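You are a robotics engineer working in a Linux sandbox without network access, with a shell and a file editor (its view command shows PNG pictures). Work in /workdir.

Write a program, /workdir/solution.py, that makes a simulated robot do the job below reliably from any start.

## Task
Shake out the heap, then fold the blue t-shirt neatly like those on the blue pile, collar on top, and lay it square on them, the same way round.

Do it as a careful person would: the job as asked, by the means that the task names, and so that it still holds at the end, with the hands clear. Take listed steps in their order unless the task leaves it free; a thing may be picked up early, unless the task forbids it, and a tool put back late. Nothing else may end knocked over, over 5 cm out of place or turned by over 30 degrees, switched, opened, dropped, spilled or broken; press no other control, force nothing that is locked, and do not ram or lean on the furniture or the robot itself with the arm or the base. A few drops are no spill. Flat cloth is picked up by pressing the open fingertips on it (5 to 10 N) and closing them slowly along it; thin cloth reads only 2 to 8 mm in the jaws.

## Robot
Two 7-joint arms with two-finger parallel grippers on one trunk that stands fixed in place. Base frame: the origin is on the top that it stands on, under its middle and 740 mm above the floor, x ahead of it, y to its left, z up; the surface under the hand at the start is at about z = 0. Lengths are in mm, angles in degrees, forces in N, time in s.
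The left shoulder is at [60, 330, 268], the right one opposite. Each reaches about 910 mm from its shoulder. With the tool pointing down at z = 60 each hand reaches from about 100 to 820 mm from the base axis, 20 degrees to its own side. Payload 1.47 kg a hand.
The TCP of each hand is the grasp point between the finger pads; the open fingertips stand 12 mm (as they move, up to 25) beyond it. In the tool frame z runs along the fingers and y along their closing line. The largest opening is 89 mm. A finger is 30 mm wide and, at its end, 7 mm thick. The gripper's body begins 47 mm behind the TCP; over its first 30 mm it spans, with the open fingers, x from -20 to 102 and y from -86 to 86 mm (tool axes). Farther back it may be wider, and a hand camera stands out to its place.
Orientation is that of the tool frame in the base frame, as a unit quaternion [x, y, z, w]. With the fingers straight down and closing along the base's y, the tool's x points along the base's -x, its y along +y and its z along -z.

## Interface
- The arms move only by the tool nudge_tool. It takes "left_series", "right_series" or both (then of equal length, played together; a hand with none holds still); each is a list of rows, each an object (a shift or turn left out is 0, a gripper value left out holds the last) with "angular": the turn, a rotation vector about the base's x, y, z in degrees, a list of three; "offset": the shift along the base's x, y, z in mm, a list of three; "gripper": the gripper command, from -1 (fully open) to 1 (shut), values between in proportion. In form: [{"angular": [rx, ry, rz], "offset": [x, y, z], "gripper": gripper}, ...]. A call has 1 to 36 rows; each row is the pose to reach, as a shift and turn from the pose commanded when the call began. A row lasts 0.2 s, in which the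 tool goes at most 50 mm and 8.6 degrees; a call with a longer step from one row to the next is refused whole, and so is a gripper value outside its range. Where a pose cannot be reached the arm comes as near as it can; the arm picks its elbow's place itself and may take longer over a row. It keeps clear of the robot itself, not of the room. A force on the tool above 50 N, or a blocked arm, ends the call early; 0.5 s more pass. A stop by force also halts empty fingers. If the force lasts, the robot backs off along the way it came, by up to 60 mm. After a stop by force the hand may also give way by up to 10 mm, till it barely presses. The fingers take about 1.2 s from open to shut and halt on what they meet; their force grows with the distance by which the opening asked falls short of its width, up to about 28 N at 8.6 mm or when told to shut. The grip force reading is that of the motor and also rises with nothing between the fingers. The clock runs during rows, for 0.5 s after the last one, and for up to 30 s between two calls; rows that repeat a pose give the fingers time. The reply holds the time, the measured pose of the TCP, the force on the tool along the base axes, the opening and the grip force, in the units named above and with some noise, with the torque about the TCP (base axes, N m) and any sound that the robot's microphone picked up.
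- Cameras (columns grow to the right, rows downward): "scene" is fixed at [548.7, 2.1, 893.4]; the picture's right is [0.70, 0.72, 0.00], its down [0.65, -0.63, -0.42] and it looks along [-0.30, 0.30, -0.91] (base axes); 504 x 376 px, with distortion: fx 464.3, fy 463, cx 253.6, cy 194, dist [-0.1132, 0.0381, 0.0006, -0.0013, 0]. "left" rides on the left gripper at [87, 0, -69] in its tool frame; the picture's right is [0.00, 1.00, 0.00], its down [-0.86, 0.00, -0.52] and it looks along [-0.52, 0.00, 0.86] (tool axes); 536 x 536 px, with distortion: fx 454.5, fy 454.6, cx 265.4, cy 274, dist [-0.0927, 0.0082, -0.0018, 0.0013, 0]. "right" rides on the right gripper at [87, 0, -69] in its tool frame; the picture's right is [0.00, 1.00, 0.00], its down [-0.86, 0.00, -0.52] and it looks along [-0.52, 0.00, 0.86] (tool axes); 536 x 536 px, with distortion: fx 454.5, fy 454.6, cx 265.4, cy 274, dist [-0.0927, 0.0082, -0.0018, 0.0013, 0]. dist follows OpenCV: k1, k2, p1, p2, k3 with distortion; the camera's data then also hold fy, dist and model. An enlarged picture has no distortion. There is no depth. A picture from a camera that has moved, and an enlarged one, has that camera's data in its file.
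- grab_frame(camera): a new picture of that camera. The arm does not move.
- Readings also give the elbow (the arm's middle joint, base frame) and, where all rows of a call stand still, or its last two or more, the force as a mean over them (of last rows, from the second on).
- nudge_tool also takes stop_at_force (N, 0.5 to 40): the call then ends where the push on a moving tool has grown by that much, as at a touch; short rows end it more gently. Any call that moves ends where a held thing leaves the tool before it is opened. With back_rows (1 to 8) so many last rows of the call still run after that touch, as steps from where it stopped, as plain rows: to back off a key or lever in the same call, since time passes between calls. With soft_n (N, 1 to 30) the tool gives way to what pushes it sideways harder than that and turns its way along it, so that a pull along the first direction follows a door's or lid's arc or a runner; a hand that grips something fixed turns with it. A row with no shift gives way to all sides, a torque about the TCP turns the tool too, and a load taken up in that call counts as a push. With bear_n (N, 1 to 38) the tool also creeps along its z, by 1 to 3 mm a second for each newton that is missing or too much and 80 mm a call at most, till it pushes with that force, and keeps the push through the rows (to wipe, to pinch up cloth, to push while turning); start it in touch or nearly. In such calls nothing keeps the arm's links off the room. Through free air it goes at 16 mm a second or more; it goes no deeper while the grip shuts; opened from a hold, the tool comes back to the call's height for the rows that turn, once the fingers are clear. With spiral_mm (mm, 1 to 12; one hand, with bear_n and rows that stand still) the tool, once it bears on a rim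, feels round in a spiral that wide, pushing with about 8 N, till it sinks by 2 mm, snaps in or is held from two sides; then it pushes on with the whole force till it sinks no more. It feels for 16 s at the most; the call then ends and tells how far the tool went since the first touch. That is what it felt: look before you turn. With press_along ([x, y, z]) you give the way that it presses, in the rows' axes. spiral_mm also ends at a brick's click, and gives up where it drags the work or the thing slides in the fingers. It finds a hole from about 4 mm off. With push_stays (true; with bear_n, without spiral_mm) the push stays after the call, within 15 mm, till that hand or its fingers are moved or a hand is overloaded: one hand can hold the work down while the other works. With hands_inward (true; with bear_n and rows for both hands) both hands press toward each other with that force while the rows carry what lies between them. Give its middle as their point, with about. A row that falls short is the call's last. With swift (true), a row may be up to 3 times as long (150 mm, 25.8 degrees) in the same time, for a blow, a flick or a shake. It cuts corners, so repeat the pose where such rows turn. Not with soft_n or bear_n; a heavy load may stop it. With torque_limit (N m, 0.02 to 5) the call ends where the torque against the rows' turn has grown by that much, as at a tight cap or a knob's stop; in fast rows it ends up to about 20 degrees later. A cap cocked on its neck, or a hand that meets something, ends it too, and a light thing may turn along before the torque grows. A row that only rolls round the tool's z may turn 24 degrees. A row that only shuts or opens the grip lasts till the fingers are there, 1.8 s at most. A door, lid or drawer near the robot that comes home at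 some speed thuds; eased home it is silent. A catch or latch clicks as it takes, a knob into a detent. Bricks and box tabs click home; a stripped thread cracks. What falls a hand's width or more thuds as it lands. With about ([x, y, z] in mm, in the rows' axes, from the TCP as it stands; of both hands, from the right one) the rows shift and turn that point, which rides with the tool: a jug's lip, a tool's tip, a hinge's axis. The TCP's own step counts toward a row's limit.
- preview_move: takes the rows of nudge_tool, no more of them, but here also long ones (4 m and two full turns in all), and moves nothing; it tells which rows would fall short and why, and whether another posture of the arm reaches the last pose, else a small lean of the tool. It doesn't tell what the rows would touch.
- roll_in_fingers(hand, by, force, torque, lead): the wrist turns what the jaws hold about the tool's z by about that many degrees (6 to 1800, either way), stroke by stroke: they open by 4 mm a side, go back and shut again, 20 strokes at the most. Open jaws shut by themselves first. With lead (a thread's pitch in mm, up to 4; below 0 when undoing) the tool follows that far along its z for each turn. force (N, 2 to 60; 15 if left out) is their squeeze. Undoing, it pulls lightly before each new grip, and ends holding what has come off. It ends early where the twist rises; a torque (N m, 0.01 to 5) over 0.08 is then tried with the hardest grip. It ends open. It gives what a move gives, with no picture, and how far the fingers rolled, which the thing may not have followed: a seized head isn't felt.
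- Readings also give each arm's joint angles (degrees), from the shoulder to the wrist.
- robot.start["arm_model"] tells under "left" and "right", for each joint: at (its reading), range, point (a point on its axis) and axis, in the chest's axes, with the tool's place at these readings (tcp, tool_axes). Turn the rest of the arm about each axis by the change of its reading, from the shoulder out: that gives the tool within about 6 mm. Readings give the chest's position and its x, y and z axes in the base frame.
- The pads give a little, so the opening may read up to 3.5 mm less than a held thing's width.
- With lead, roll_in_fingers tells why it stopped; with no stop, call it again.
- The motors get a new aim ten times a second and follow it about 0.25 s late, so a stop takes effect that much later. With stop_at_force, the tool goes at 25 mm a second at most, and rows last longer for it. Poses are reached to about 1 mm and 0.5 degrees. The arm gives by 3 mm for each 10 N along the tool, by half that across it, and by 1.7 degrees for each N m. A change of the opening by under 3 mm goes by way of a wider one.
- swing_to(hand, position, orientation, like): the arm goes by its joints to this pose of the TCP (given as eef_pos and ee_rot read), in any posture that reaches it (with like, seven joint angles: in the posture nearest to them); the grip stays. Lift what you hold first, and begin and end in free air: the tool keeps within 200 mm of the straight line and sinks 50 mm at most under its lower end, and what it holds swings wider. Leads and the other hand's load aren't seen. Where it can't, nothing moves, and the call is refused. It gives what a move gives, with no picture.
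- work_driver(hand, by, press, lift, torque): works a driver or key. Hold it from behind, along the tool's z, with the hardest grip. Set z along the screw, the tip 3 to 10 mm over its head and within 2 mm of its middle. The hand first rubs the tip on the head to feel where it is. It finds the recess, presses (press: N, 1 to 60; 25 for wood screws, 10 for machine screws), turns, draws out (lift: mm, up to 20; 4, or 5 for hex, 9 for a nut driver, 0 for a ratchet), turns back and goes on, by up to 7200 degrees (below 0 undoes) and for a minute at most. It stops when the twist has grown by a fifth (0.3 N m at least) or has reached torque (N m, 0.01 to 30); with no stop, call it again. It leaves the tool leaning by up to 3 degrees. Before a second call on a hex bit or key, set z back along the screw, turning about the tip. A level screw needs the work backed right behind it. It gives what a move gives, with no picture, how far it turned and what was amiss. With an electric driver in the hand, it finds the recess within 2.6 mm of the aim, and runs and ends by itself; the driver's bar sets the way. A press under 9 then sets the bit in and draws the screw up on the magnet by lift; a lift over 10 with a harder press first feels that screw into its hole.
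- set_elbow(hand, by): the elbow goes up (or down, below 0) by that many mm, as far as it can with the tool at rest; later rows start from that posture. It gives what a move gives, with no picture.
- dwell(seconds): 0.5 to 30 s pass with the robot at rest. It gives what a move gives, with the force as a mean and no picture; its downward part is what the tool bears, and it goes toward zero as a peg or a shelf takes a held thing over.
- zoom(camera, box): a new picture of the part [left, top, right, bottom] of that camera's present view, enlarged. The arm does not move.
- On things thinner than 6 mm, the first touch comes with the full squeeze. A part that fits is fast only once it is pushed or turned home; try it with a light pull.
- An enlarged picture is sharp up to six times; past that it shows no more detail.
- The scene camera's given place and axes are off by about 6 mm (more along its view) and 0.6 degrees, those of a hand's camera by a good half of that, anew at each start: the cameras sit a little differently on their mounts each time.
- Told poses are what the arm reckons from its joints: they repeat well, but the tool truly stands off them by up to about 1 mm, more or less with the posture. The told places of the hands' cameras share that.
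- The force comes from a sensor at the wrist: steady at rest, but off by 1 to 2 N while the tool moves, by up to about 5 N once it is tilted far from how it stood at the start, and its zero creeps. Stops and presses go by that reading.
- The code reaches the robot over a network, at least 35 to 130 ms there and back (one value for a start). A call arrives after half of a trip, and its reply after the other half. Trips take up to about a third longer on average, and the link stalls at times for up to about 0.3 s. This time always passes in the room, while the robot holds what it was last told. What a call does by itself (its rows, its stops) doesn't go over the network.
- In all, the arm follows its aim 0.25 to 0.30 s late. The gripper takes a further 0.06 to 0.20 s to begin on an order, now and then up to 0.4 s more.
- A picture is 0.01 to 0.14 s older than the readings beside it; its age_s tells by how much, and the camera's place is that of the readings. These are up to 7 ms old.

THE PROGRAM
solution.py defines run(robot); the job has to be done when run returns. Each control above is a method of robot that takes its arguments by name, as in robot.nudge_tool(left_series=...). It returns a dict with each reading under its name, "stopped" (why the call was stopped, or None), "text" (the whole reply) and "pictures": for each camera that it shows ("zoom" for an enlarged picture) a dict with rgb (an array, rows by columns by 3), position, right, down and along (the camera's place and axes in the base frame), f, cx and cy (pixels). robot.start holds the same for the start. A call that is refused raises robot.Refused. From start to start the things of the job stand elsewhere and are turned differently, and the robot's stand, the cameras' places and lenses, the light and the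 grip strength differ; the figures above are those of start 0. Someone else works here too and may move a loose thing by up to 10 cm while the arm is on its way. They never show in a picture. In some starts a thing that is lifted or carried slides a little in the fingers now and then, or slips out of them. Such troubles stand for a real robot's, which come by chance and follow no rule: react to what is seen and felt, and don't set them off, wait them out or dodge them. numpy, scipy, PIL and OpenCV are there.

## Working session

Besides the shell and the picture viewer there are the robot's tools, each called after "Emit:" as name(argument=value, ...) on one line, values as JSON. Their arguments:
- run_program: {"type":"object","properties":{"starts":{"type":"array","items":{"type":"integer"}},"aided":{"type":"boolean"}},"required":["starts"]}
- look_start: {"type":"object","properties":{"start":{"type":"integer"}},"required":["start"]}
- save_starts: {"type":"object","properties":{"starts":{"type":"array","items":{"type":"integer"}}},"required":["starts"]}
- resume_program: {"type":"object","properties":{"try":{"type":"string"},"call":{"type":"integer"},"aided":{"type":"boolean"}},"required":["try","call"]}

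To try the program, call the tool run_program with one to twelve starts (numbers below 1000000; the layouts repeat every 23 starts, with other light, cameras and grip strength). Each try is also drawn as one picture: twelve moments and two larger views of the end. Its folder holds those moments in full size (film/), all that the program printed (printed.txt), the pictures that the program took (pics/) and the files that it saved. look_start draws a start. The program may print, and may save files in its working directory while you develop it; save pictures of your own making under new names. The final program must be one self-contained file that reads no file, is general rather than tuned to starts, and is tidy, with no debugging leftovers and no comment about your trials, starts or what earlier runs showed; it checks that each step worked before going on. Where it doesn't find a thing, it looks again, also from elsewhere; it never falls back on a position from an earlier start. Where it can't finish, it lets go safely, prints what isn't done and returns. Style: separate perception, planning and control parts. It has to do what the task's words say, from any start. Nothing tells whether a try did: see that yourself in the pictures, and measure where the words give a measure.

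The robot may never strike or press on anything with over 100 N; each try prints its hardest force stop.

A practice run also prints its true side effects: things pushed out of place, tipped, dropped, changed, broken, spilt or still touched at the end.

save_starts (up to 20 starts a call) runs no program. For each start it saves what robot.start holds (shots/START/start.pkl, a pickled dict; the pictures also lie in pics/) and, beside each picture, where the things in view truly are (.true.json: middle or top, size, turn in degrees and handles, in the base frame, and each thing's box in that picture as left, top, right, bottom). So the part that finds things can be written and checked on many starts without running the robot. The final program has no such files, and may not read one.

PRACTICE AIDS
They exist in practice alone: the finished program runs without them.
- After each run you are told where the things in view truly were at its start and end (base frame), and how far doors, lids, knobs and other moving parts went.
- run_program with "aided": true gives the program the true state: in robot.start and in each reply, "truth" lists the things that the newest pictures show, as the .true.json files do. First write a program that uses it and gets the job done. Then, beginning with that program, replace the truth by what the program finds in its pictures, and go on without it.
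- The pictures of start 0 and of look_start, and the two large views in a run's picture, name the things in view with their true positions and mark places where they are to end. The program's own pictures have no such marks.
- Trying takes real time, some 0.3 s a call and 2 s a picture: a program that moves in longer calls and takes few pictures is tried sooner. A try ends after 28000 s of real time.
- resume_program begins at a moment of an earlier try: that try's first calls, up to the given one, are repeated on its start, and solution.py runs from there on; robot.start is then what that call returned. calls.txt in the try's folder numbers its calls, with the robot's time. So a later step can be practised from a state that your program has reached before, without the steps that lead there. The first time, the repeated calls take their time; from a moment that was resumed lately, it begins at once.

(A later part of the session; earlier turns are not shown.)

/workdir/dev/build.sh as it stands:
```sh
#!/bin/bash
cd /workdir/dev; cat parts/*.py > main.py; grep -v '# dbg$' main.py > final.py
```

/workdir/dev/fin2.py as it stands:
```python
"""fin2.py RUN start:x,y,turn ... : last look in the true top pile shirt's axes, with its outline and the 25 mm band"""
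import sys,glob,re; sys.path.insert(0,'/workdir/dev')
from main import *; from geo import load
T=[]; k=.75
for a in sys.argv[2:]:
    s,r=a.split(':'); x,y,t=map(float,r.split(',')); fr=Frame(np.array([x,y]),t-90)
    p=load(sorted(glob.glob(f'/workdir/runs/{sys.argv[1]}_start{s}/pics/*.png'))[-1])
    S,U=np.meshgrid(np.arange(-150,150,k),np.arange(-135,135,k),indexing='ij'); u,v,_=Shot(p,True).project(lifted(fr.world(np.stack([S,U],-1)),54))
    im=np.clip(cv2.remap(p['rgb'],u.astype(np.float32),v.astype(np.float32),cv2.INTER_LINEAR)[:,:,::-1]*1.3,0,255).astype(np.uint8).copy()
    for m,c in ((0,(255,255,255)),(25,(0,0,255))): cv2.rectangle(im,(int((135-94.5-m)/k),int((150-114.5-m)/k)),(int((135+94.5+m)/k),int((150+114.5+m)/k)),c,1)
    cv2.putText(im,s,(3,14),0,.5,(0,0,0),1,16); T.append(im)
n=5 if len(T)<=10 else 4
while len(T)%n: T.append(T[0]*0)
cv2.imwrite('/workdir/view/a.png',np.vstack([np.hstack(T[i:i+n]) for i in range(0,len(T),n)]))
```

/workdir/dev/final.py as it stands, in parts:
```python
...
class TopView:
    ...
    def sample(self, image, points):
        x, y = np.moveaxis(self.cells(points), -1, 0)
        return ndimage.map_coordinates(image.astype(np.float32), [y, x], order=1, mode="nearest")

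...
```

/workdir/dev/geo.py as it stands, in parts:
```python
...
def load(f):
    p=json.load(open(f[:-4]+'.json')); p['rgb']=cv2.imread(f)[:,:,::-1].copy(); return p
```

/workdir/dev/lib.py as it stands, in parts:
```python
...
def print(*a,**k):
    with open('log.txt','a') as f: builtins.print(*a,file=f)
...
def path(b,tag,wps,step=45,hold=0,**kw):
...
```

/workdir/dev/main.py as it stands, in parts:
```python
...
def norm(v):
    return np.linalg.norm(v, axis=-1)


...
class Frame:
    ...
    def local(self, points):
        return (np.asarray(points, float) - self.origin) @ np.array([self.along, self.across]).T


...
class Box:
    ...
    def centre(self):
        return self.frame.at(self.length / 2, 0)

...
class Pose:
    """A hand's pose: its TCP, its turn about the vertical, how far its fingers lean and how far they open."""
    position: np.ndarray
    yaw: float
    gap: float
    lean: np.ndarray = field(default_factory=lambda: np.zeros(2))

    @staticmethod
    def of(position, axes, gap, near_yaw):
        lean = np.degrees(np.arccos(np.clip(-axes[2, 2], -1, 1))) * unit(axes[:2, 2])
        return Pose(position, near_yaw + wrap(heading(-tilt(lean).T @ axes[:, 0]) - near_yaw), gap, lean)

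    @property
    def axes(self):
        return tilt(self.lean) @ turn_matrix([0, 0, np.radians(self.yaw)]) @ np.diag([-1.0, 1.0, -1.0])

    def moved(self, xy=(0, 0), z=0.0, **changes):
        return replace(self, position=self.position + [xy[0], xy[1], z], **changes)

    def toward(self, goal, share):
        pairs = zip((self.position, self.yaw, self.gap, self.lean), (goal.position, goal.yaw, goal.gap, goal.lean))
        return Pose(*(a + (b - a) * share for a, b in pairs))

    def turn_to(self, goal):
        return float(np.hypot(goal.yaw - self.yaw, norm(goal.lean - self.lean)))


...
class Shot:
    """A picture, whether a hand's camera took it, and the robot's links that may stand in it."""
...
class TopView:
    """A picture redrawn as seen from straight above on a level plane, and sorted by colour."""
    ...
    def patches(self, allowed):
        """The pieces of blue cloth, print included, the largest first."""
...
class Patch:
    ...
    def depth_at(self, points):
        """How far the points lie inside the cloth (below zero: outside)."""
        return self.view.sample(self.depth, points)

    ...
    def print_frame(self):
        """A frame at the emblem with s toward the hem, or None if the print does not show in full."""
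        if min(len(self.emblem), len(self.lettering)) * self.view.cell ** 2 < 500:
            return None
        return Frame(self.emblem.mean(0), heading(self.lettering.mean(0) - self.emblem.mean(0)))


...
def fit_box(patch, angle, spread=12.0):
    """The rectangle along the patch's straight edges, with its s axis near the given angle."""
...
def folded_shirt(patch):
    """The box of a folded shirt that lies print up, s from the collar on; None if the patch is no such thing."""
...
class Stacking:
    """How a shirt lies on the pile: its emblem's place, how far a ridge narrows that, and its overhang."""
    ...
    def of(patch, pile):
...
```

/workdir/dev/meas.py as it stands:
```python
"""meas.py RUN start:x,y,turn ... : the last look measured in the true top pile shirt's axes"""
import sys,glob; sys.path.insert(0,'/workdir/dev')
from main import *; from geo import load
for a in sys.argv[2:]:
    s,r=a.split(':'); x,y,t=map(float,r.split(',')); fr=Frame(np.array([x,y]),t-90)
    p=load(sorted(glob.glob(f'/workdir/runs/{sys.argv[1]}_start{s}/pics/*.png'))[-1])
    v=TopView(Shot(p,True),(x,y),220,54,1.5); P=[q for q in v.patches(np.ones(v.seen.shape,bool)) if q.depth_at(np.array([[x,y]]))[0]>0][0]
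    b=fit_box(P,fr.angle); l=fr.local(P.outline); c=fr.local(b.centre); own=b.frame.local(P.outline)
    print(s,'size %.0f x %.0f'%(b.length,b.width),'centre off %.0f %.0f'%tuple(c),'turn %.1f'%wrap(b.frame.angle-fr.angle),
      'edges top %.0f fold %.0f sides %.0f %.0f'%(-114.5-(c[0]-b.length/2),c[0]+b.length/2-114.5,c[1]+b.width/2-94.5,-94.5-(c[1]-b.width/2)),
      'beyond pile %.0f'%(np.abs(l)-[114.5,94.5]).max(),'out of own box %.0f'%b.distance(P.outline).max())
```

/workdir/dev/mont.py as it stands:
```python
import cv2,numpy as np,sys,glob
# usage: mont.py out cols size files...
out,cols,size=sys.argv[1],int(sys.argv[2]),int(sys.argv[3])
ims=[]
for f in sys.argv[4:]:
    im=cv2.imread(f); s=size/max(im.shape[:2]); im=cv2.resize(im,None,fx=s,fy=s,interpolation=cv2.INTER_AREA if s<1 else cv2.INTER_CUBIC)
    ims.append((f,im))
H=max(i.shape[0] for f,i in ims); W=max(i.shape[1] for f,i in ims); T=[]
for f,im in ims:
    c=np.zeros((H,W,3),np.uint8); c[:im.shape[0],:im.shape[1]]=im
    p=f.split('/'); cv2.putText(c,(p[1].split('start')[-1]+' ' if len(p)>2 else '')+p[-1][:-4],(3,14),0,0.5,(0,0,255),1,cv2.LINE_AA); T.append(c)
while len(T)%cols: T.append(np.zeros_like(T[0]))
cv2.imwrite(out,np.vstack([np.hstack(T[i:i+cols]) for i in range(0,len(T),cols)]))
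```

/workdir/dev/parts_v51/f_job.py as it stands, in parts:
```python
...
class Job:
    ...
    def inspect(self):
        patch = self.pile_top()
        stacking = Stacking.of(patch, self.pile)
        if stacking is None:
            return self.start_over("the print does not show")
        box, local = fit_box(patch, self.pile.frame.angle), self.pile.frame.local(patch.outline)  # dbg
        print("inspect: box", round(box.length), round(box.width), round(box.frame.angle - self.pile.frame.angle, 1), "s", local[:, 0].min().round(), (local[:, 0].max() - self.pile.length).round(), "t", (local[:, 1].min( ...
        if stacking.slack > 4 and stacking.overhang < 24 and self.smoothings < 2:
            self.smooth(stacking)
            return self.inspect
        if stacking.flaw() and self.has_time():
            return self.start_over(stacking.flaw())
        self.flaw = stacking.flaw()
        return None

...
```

View /workdir/view/a.png

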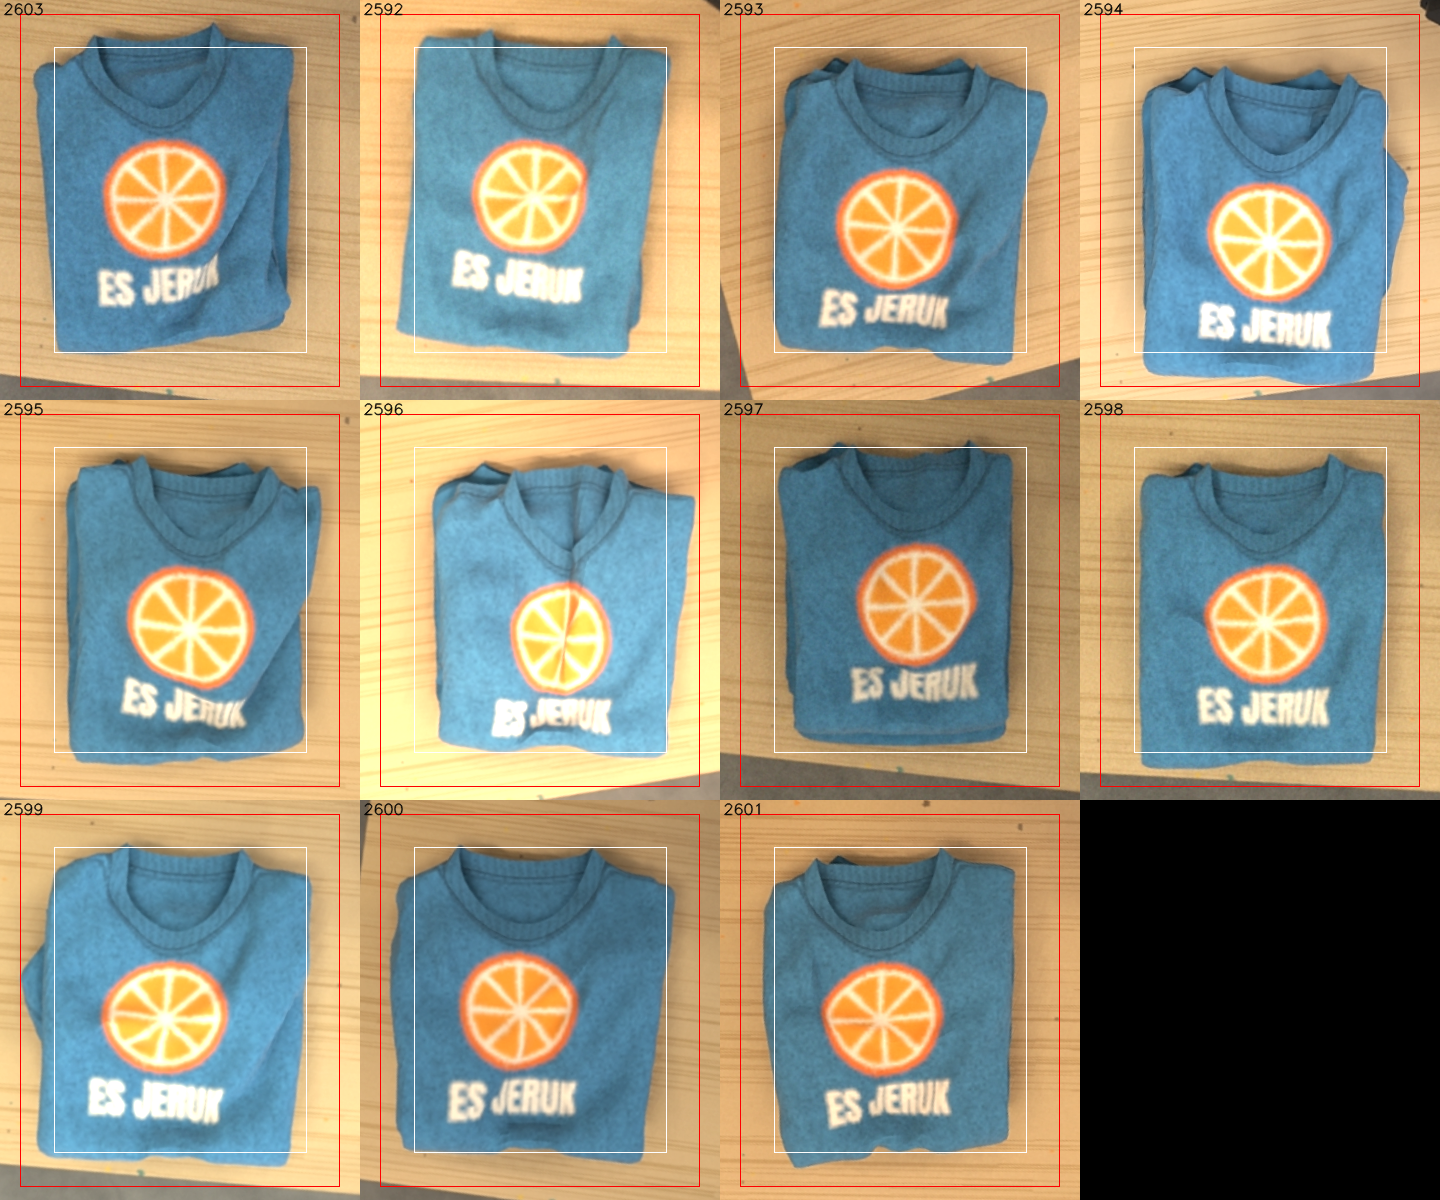

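```bash
cd /workdir; for s in 2596 2599; do tail -14 runs/052_start$s/calls.txt | tr '\n' ';'; echo; ls runs/052_start$s/pics/*.png | tail -7 | xargs -n1 basename | tr '\n' ' '; echo; done
cat > /tmp/c.py <<'E'
import sys,glob; sys.path.insert(0,'/workdir/dev')
from main import *; from geo import load
out=[]
for s,(x,y) in {2596:(309,423),2599:(306,450),2594:(307,440),2595:(486,592),2592:(346,475)}.items():
    fs=sorted(glob.glob(f'/workdir/runs/052_start{s}/pics/*.png'))[-7:]; pile=None
    for f in fs:
        p=load(f)
        if p['position'][2]<400: continue
        v=TopView(Shot(p,True),(x,y),220,38 if pile is None else 56,1.5); P=[q for q in v.patches(np.ones(v.seen.shape,bool)) if q.depth_at(np.array([[x,y]]))[0]>0 and q.whole]
        if not P: continue
        if pile is None: pile=folded_shirt(P[0]); print(s,f[-13:],'pile',pile and (round(pile.length),round(pile.width))); continue
        k=Stacking.of(P[0],pile); print(s,f[-13:],k and (k.emblem.round(),round(k.slack,1),round(k.skew),round(k.overhang),round(k.aside)))
E
python3 /tmp/c.py; python3 dev/mont.py view/a.png 4 450 $(ls runs/052_start2596/pics/*.png | tail -3) runs/052_start2596/film/11*.png $(ls runs/052_start2599/pics/*.png | tail -5 | sed -n '1p;3p;5p') runs/052_start2599/film/11*.png
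```

```text
104 206.1 s grab_frame;105 209.1 s nudge_tool;106 210.4 s swing_to;107 213.2 s swing_to;108 213.2 s grab_frame;109 214.7 s nudge_tool;110 217.2 s nudge_tool;111 225.1 s nudge_tool;112 226.5 s nudge_tool;113 228.6 s nudge_tool;114 231.2 s nudge_tool;115 232.9 s swing_to;116 234.6 s nudge_tool;117 234.7 s grab_frame;
111_left.png 116_left.png 117_right.png 127_left.png 131_right.png 135_left.png 146_left.png 
110 213.8 s nudge_tool;111 215.4 s nudge_tool;112 217.8 s nudge_tool;113 219.4 s swing_to;114 221.0 s nudge_tool;115 221.1 s grab_frame;116 222.6 s nudge_tool;117 224.7 s swing_to;118 225.8 s nudge_tool;119 228.0 s nudge_tool;120 230.5 s nudge_tool;121 231.7 s nudge_tool;122 234.1 s swing_to;123 234.1 s grab_frame;
113_left.png 114_right.png 124_left.png 127_right.png 132_left.png 142_left.png 151_left.png 
2596 /127_left.png pile (212, 173)
2596 /146_left.png (array([133.,  10.]), np.float64(8.1), -7, 24, 13)
2599 /124_left.png pile (219, 180)
2599 /142_left.png (array([124., -10.]), np.float64(8.4), -3, 23, -9)
2599 /151_left.png (array([122.,  -7.]), np.float64(-9.6), -6, 24, -6)
2594 /124_left.png pile (217, 178)
2594 /142_left.png (array([134.,   8.]), np.float64(10.7), -1, 22, 13)
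2594 /151_left.png (array([131.,   9.]), np.float64(-2.9), -1, 22, 12)
2595 /127_left.png pile (216, 177)
2595 /146_left.png (array([126.,   7.]), np.float64(-4.6), -8, 15, 9)
2592 /319_left.png pile (215, 177)
2592 /337_left.png (array([110.,  -0.]), np.float64(16.8), -7, 15, 2)
2592 /345_left.png (array([106.,   0.]), np.float64(-0.6), -8, 18, 3)
```

View /workdir/view/a.png

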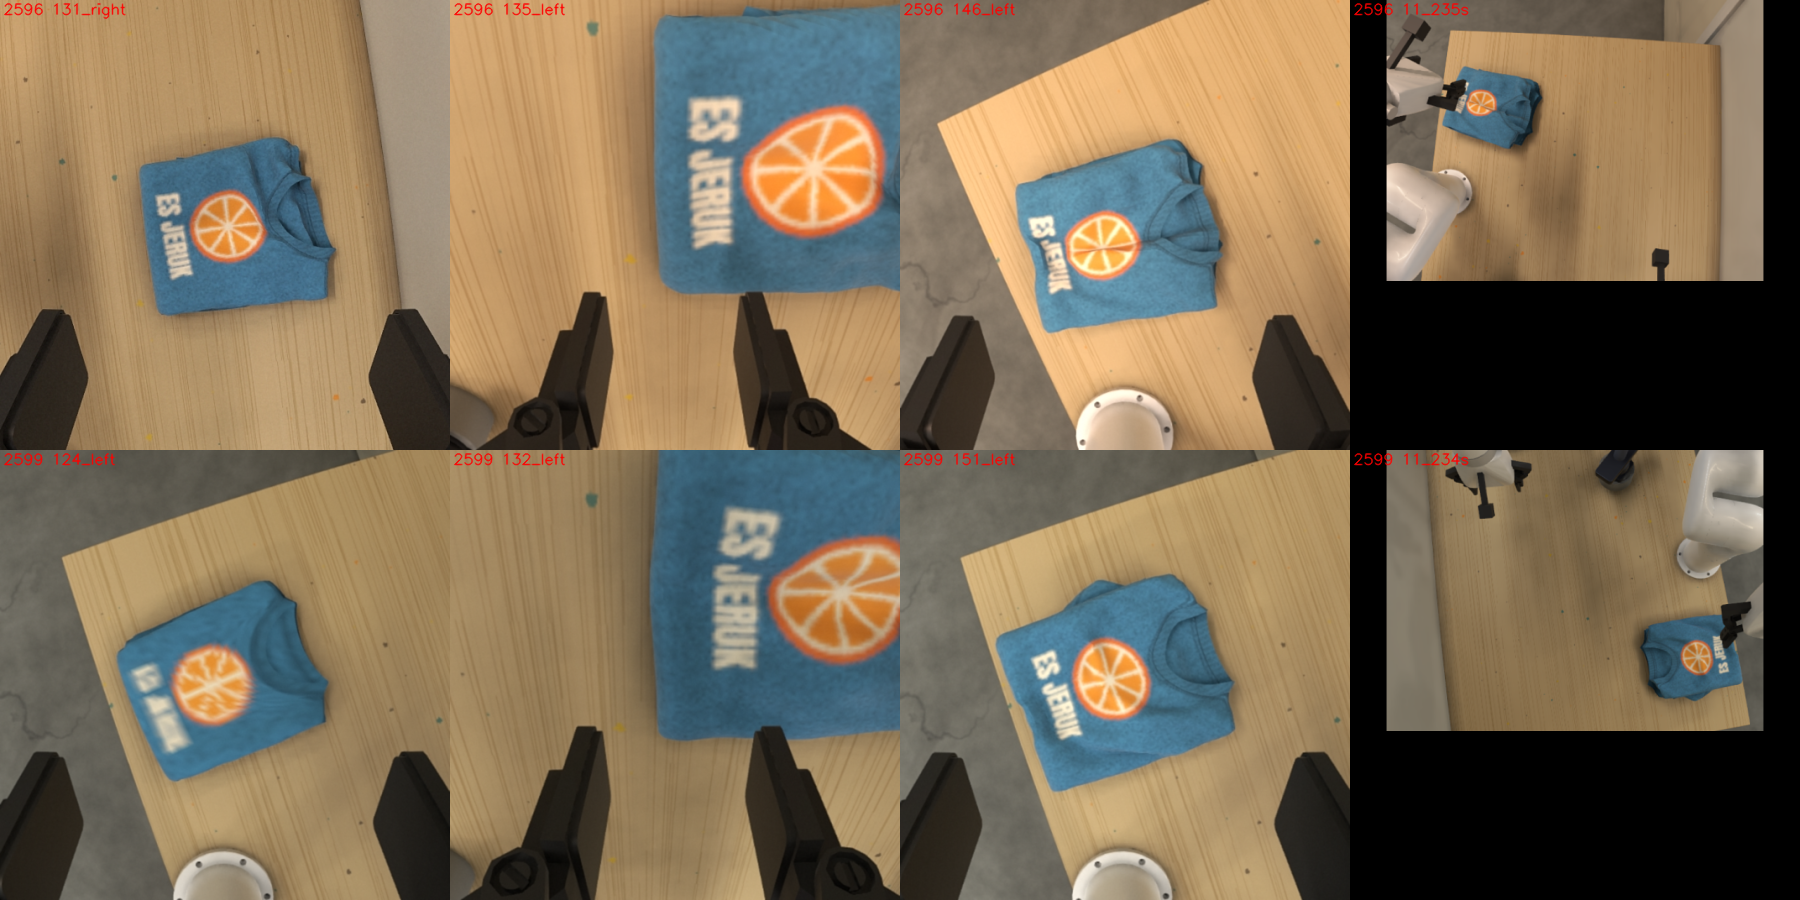

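```bash
cd /workdir; cat > /tmp/d.py <<'E'
import sys,glob,re; sys.path.insert(0,'/workdir/dev')
from main import *; from geo import load
for d in sorted(glob.glob('/workdir/runs/05[12]_*')):
    res=[]
    for f in sorted(glob.glob(d+'/pics/*.png'))[-6:]:
        p=load(f)
        if p['position'][2]<400 or 'scene' in f: continue
        c=np.array(p['position'])[:2]; last=bool(res)
        v=TopView(Shot(p,True),c,260,56 if last else 4,2.0); P=[q for q in v.patches(np.ones(v.seen.shape,bool)) if q.whole and q.print_frame()]
        if not P: continue
        q=min(P,key=lambda q:norm(q.centre-c))
        if not last and 'left' in f and not d.endswith(('2602',)) and q.centre[1]>380: continue
        b=fit_box(q,q.print_frame().angle); res.append(f"{f[-13:-4].strip('/')} w{b.width:.0f} out{np.abs(b.frame.local(q.outline)[:,1]).max()-b.width/2:.0f}")
    print(d[-4:],res)
E
python3 /tmp/d.py; grep -l -E "hangs over|not lie square|is rumpled|print does not show" runs/04*/log.txt runs/04*/printed.txt runs/05*/printed.txt 2>/dev/null; grep -h -E ">> (Starting|Setback|Not done|The shirt lies|inspect)" $(grep -l -E "hangs over|not lie square|is rumpled|print does not show" runs/04[5-8]*/log.txt) | cut -c1-130
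```

```text
2582 ['125_right w186 out7', '141_left w173 out9', '150_left w176 out8']
2583 ['135_left w182 out4', '149_left w180 out2']
2584 ['130_right w174 out8', '145_left w172 out7', '155_left w176 out8']
2585 ['129_right w188 out6', '144_left w182 out3', '153_left w184 out5']
2586 ['127_right w197 out4', '143_left w197 out3', '152_left w201 out3']
2587 ['130_left w173 out5', '145_left w180 out1', '154_left w179 out2']
2588 ['271_right w182 out4', '285_left w175 out4', '293_left w179 out5']
2589 ['129_right w189 out2', '145_left w182 out2', '154_left w190 out2']
2590 ['129_right w190 out8', '144_left w175 out8', '153_left w177 out9']
2591 ['116_right w179 out5', '131_left w180 out8', '141_left w183 out8']
2602 ['120_right w191 out1', '124_left w158 out8', '139_right w185 out6', '148_right w186 out7']
2604 ['149_right w172 out5', '167_left w172 out7', '178_left w177 out5']
2592 ['323_right w176 out8', '337_left w173 out6', '345_left w178 out4']
2593 ['140_right w199 out3', '154_left w181 out10', '163_left w182 out11']
2594 ['128_right w186 out9', '142_left w183 out11', '151_left w185 out11']
2595 ['131_right w182 out9', '146_left w175 out13']
2596 ['131_right w200 out6', '146_left w184 out6']
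2597 ['132_left w167 out7', '146_left w167 out6']
2598 ['132_left w170 out10', '147_left w172 out1', '156_left w181 out2']
2599 ['127_right w191 out10', '142_left w189 out15', '151_left w196 out15']
2600 ['127_right w194 out3', '143_left w190 out8', '152_left w199 out5']
2601 ['129_right w183 out4', '145_left w180 out4', '154_left w183 out5']
2603 ['128_right w175 out7', '144_left w182 out4', '153_left w183 out9']
runs/043_start2457/log.txt
runs/045_start2505/log.txt
runs/047_start2524/log.txt
runs/048_start2535/log.txt
>> Setback: induced slip
>> Setback: the pile is not where it was
>> Setback: the pile is not where it was
>> Starting over: the last step failed three times.
>> inspect: box 225 190 -1.0 s -2.0 6.0 t -7.0 12.0 emblem [127.  24.] 5022 slack 12 skew 0
>> inspect: box 222 191 -1.5 s -1.0 6.0 t -8.0 13.0 emblem [122.  19.] 5852 slack -8 skew 2
>> Starting over: it does not lie square on the pile.
>> inspect: box 221 191 -3.0 s -8.0 0.0 t -5.0 21.0 emblem [123.   2.] 5429 slack 19 skew -9
>> inspect: box 219 207 -2.0 s -6.0 -1.0 t -23.0 10.0 emblem [118. -19.] 6302 slack 2 skew 2
>> Starting over: it does not lie square on the pile.
>> inspect: box 218 197 -7.5 s -3.0 15.0 t -1.0 31.0 emblem [133.  26.] 6530 slack 7 skew -11
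>> Starting over: it hangs over the pile's edge.
```

```bash
cd /workdir/dev; sed -i 's/stacking.overhang < 24 and/stacking.overhang < 28 and/' parts/f_job.py; ./build.sh; diff final.py ../solution.py; cp final.py ../solution.py; cd ..; python3 -c "
import solution, random; print(sorted(random.sample(range(10000,999999),8)))"; grep -nE "dbg|open\(|truth|pickle" solution.py; awk 'length>120' solution.py | wc -l; python3 -m pyflakes solution.py 2>&1 | head
```

```text
1944c1944
<         if stacking.slack > 4 and stacking.overhang < 28 and self.smoothings < 2:
---
>         if stacking.slack > 4 and stacking.overhang < 24 and self.smoothings < 2:
[23343, 77620, 147869, 606593, 724090, 728661, 961068, 983134]
0
python3.13: No module named pyflakes
```

Emit:
run_program(starts=[23343,77620,147869,606593,724090,728661,961068,983134])

```text
start 23343: the program ran to its end; ended at 241 s after 126 calls; force stops 0; side effects: none; picture: runs/053_start23343/film.png
truly, at the start (base frame, mm): blue t-shirt middle [537.0, 196.0, 36.0], its own corners (two of the hem, then the upper outer ends) [[465.0, 230.0, 2.0], [535.0, 209.0, 2.0], [541.0, 92.0, 1.0], [522.0, 295.0, 1.0]], the middle of its top edge [606.0, 150.0, 5.0], 19% lying open; folded blue t-shirt middle [345.0, 459.0, 31.0], turned -130.0 degrees; folded blue t-shirt middle [359.0, 457.0, 10.0], turned -132.0 degrees
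truly, at the end (base frame, mm): blue t-shirt middle [343.0, 459.0, 56.0], its own corners (two of the hem, then the upper outer ends) [[403.0, 428.0, 45.0], [377.0, 402.0, 54.0], [334.0, 393.0, 65.0], [383.0, 495.0, 53.0]], the middle of its top edge [435.0, 381.0, 38.0], 28% lying open; folded blue t-shirt middle [345.0, 460.0, 31.0], turned -130.0 degrees
The shirt lies folded on the pile.

start 77620: the program ran to its end; ended at 240 s after 125 calls; force stops 0; side effects: none; picture: runs/053_start77620/film.png
truly, at the start (base frame, mm): blue t-shirt middle [457.0, 147.0, 36.0], its own corners (two of the hem, then the upper outer ends) [[399.0, 201.0, 2.0], [459.0, 160.0, 2.0], [428.0, 47.0, 1.0], [473.0, 245.0, 1.0]], the middle of its top edge [508.0, 82.0, 5.0], 19% lying open; folded blue t-shirt middle [307.0, 440.0, 31.0], turned -143.0 degrees; folded blue t-shirt middle [312.0, 431.0, 10.0], turned -146.0 degrees
truly, at the end (base frame, mm): blue t-shirt middle [300.0, 458.0, 55.0], its own corners (two of the hem, then the upper outer ends) [[353.0, 410.0, 45.0], [315.0, 386.0, 45.0], [280.0, 407.0, 65.0], [363.0, 475.0, 66.0]], the middle of its top edge [374.0, 365.0, 43.0], 27% lying open; folded blue t-shirt middle [300.0, 449.0, 31.0], turned -143.0 degrees; folded blue t-shirt middle [311.0, 432.0, 10.0], turned -146.0 degrees
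The shirt lies folded on the pile.

start 147869: the program ran to its end; ended at 243 s after 124 calls; force stops 0; side effects: none; picture: runs/053_start147869/film.png
truly, at the start (base frame, mm): blue t-shirt middle [531.0, 228.0, 36.0], its own corners (two of the hem, then the upper outer ends) [[475.0, 283.0, 2.0], [534.0, 240.0, 2.0], [501.0, 129.0, 1.0], [550.0, 325.0, 1.0]], the middle of its top edge [582.0, 161.0, 5.0], 19% lying open; folded blue t-shirt middle [404.0, 491.0, 31.0], turned -135.0 degrees; folded blue t-shirt middle [413.0, 486.0, 10.0], turned -137.0 degrees
truly, at the end (base frame, mm): blue t-shirt middle [396.0, 501.0, 55.0], its own corners (two of the hem, then the upper outer ends) [[454.0, 448.0, 52.0], [427.0, 423.0, 51.0], [394.0, 450.0, 57.0], [446.0, 526.0, 71.0]], the middle of its top edge [478.0, 421.0, 43.0], 28% lying open; folded blue t-shirt middle [404.0, 491.0, 31.0], turned -135.0 degrees; folded blue t-shirt middle [413.0, 486.0, 10.0], turned -137.0 degrees
The shirt lies folded on the pile.

start 606593: the program ran to its end; ended at 232 s after 121 calls; force stops 0; side effects: none; picture: runs/053_start606593/film.png
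truly, at the start (base frame, mm): blue t-shirt middle [547.0, 206.0, 36.0], its own corners (two of the hem, then the upper outer ends) [[474.0, 236.0, 2.0], [545.0, 219.0, 2.0], [556.0, 103.0, 1.0], [527.0, 304.0, 1.0]], the middle of its top edge [619.0, 164.0, 5.0], 19% lying open; folded blue t-shirt middle [345.0, 478.0, 31.0], turned -143.0 degrees; folded blue t-shirt middle [349.0, 468.0, 10.0], turned -145.0 degrees
truly, at the end (base frame, mm): blue t-shirt middle [332.0, 492.0, 56.0], its own corners (two of the hem, then the upper outer ends) [[385.0, 452.0, 48.0], [366.0, 437.0, 52.0], [302.0, 438.0, 68.0], [425.0, 482.0, 48.0]], the middle of its top edge [378.0, 387.0, 43.0], 27% lying open; folded blue t-shirt middle [345.0, 478.0, 31.0], turned -143.0 degrees; folded blue t-shirt middle [349.0, 468.0, 10.0], turned -145.0 degrees
The shirt lies folded on the pile.

start 724090: the program ran to its end; ended at 233 s after 123 calls; force stops 0; side effects: none; picture: runs/053_start724090/film.png
truly, at the start (base frame, mm): blue t-shirt middle [592.0, 285.0, 36.0], its own corners (two of the hem, then the upper outer ends) [[526.0, 329.0, 2.0], [592.0, 298.0, 2.0], [580.0, 181.0, 1.0], [592.0, 384.0, 1.0]], the middle of its top edge [654.0, 229.0, 5.0], 20% lying open; folded blue t-shirt middle [416.0, 526.0, 31.0], turned -128.0 degrees; folded blue t-shirt middle [430.0, 525.0, 10.0], turned -131.0 degrees
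truly, at the end (base frame, mm): blue t-shirt middle [408.0, 537.0, 56.0], its own corners (two of the hem, then the upper outer ends) [[485.0, 494.0, 49.0], [450.0, 461.0, 49.0], [413.0, 506.0, 59.0], [482.0, 578.0, 53.0]], the middle of its top edge [493.0, 465.0, 45.0], 28% lying open; folded blue t-shirt middle [415.0, 526.0, 31.0], turned -128.0 degrees; folded blue t-shirt middle [430.0, 525.0, 10.0], turned -131.0 degrees
The shirt lies folded on the pile.

start 728661: the program ran to its end; ended at 238 s after 124 calls; force stops 0; side effects: none; picture: runs/053_start728661/film.png
truly, at the start (base frame, mm): blue t-shirt middle [537.0, 196.0, 36.0], its own corners (two of the hem, then the upper outer ends) [[465.0, 230.0, 2.0], [535.0, 209.0, 2.0], [541.0, 92.0, 1.0], [522.0, 295.0, 1.0]], the middle of its top edge [606.0, 150.0, 5.0], 19% lying open; folded blue t-shirt middle [345.0, 459.0, 31.0], turned -130.0 degrees; folded blue t-shirt middle [359.0, 457.0, 10.0], turned -132.0 degrees
truly, at the end (base frame, mm): blue t-shirt middle [334.0, 470.0, 55.0], its own corners (two of the hem, then the upper outer ends) [[386.0, 437.0, 57.0], [355.0, 399.0, 50.0], [378.0, 457.0, 53.0], [401.0, 487.0, 50.0]], the middle of its top edge [418.0, 382.0, 43.0], 28% lying open; folded blue t-shirt middle [345.0, 460.0, 31.0], turned -130.0 degrees; folded blue t-shirt middle [359.0, 457.0, 10.0], turned -132.0 degrees
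The shirt lies folded on the pile.

start 961068: the program ran to its end; ended at 227 s after 120 calls; force stops 0; side effects: none; picture: runs/053_start961068/film.png
truly, at the start (base frame, mm): blue t-shirt middle [537.0, 180.0, 36.0], its own corners (two of the hem, then the upper outer ends) [[466.0, 216.0, 2.0], [536.0, 193.0, 2.0], [538.0, 77.0, 1.0], [525.0, 279.0, 1.0]], the middle of its top edge [605.0, 133.0, 5.0], 20% lying open; folded blue t-shirt middle [345.0, 500.0, 31.0], turned -132.0 degrees; folded blue t-shirt middle [357.0, 496.0, 10.0], turned -134.0 degrees
truly, at the end (base frame, mm): blue t-shirt middle [335.0, 515.0, 55.0], its own corners (two of the hem, then the upper outer ends) [[387.0, 476.0, 48.0], [363.0, 449.0, 53.0], [319.0, 430.0, 57.0], [415.0, 560.0, 45.0]], the middle of its top edge [435.0, 441.0, 43.0], 28% lying open; folded blue t-shirt middle [345.0, 500.0, 31.0], turned -132.0 degrees; folded blue t-shirt middle [357.0, 496.0, 10.0], turned -134.0 degrees
The shirt lies folded on the pile.

start 983134: the program ran to its end; ended at 244 s after 124 calls; force stops 0; side effects: none; picture: runs/053_start983134/film.png
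truly, at the start (base frame, mm): blue t-shirt middle [596.0, 314.0, 36.0], its own corners (two of the hem, then the upper outer ends) [[554.0, 382.0, 2.0], [602.0, 326.0, 2.0], [543.0, 225.0, 1.0], [637.0, 405.0, 1.0]], the middle of its top edge [629.0, 238.0, 5.0], 19% lying open; folded blue t-shirt middle [377.0, 519.0, 31.0], turned -132.0 degrees; folded blue t-shirt middle [389.0, 515.0, 10.0], turned -135.0 degrees
truly, at the end (base frame, mm): blue t-shirt middle [367.0, 528.0, 56.0], its own corners (two of the hem, then the upper outer ends) [[437.0, 490.0, 49.0], [400.0, 467.0, 47.0], [351.0, 462.0, 70.0], [396.0, 539.0, 69.0]], the middle of its top edge [440.0, 458.0, 45.0], 25% lying open; folded blue t-shirt middle [373.0, 522.0, 31.0], turned -132.0 degrees; folded blue t-shirt middle [389.0, 515.0, 10.0], turned -135.0 degrees
The shirt lies folded on the pile.
```

```bash
cd /workdir/dev; A="23343:345,460,-130 77620:300,449,-143 147869:404,491,-135 606593:345,478,-143 724090:415,526,-128 728661:345,460,-130 961068:345,500,-132 983134:373,522,-132"; python3 fin2.py 053 $A; python3 meas.py 053 $A; cmp final.py ../solution.py && echo same
```

```text
23343 size 226 x 189 centre off -11 3 turn 3.5 edges top 9 fold -12 sides 3 -3 beyond pile 12 out of own box 14
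77620 size 216 x 180 centre off -3 -9 turn 0.5 edges top -4 fold -10 sides -14 5 beyond pile 7 out of own box 6
147869 size 222 x 195 centre off 1 4 turn 0.5 edges top -5 fold -2 sides 6 -1 beyond pile 18 out of own box 13
606593 size 225 x 192 centre off 14 -3 turn -4.0 edges top -16 fold 12 sides -1 4 beyond pile 20 out of own box 4
724090 size 219 x 201 centre off 9 3 turn 1.0 edges top -14 fold 4 sides 9 3 beyond pile 14 out of own box 5
728661 size 236 x 186 centre off 4 4 turn -5.0 edges top -1 fold 8 sides 3 -6 beyond pile 14 out of own box 7
961068 size 236 x 184 centre off 3 -4 turn 1.5 edges top 0 fold 7 sides -6 1 beyond pile 10 out of own box 5
983134 size 217 x 180 centre off 3 -1 turn 0.0 edges top -9 fold -3 sides -5 -4 beyond pile 3 out of own box 9
same
```

View /workdir/view/a.png

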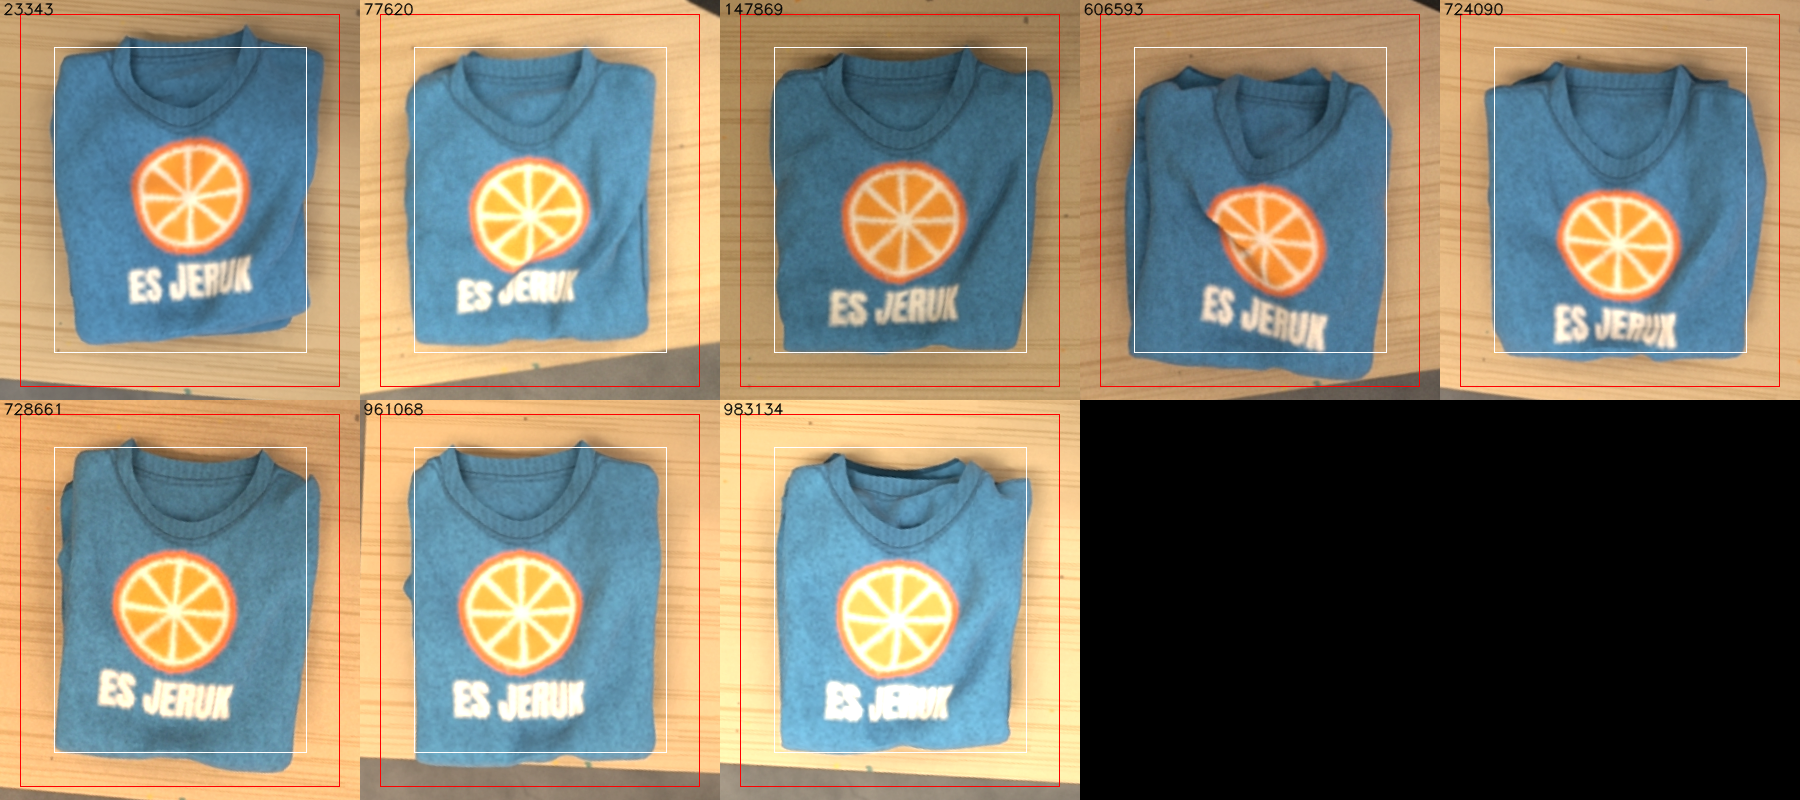

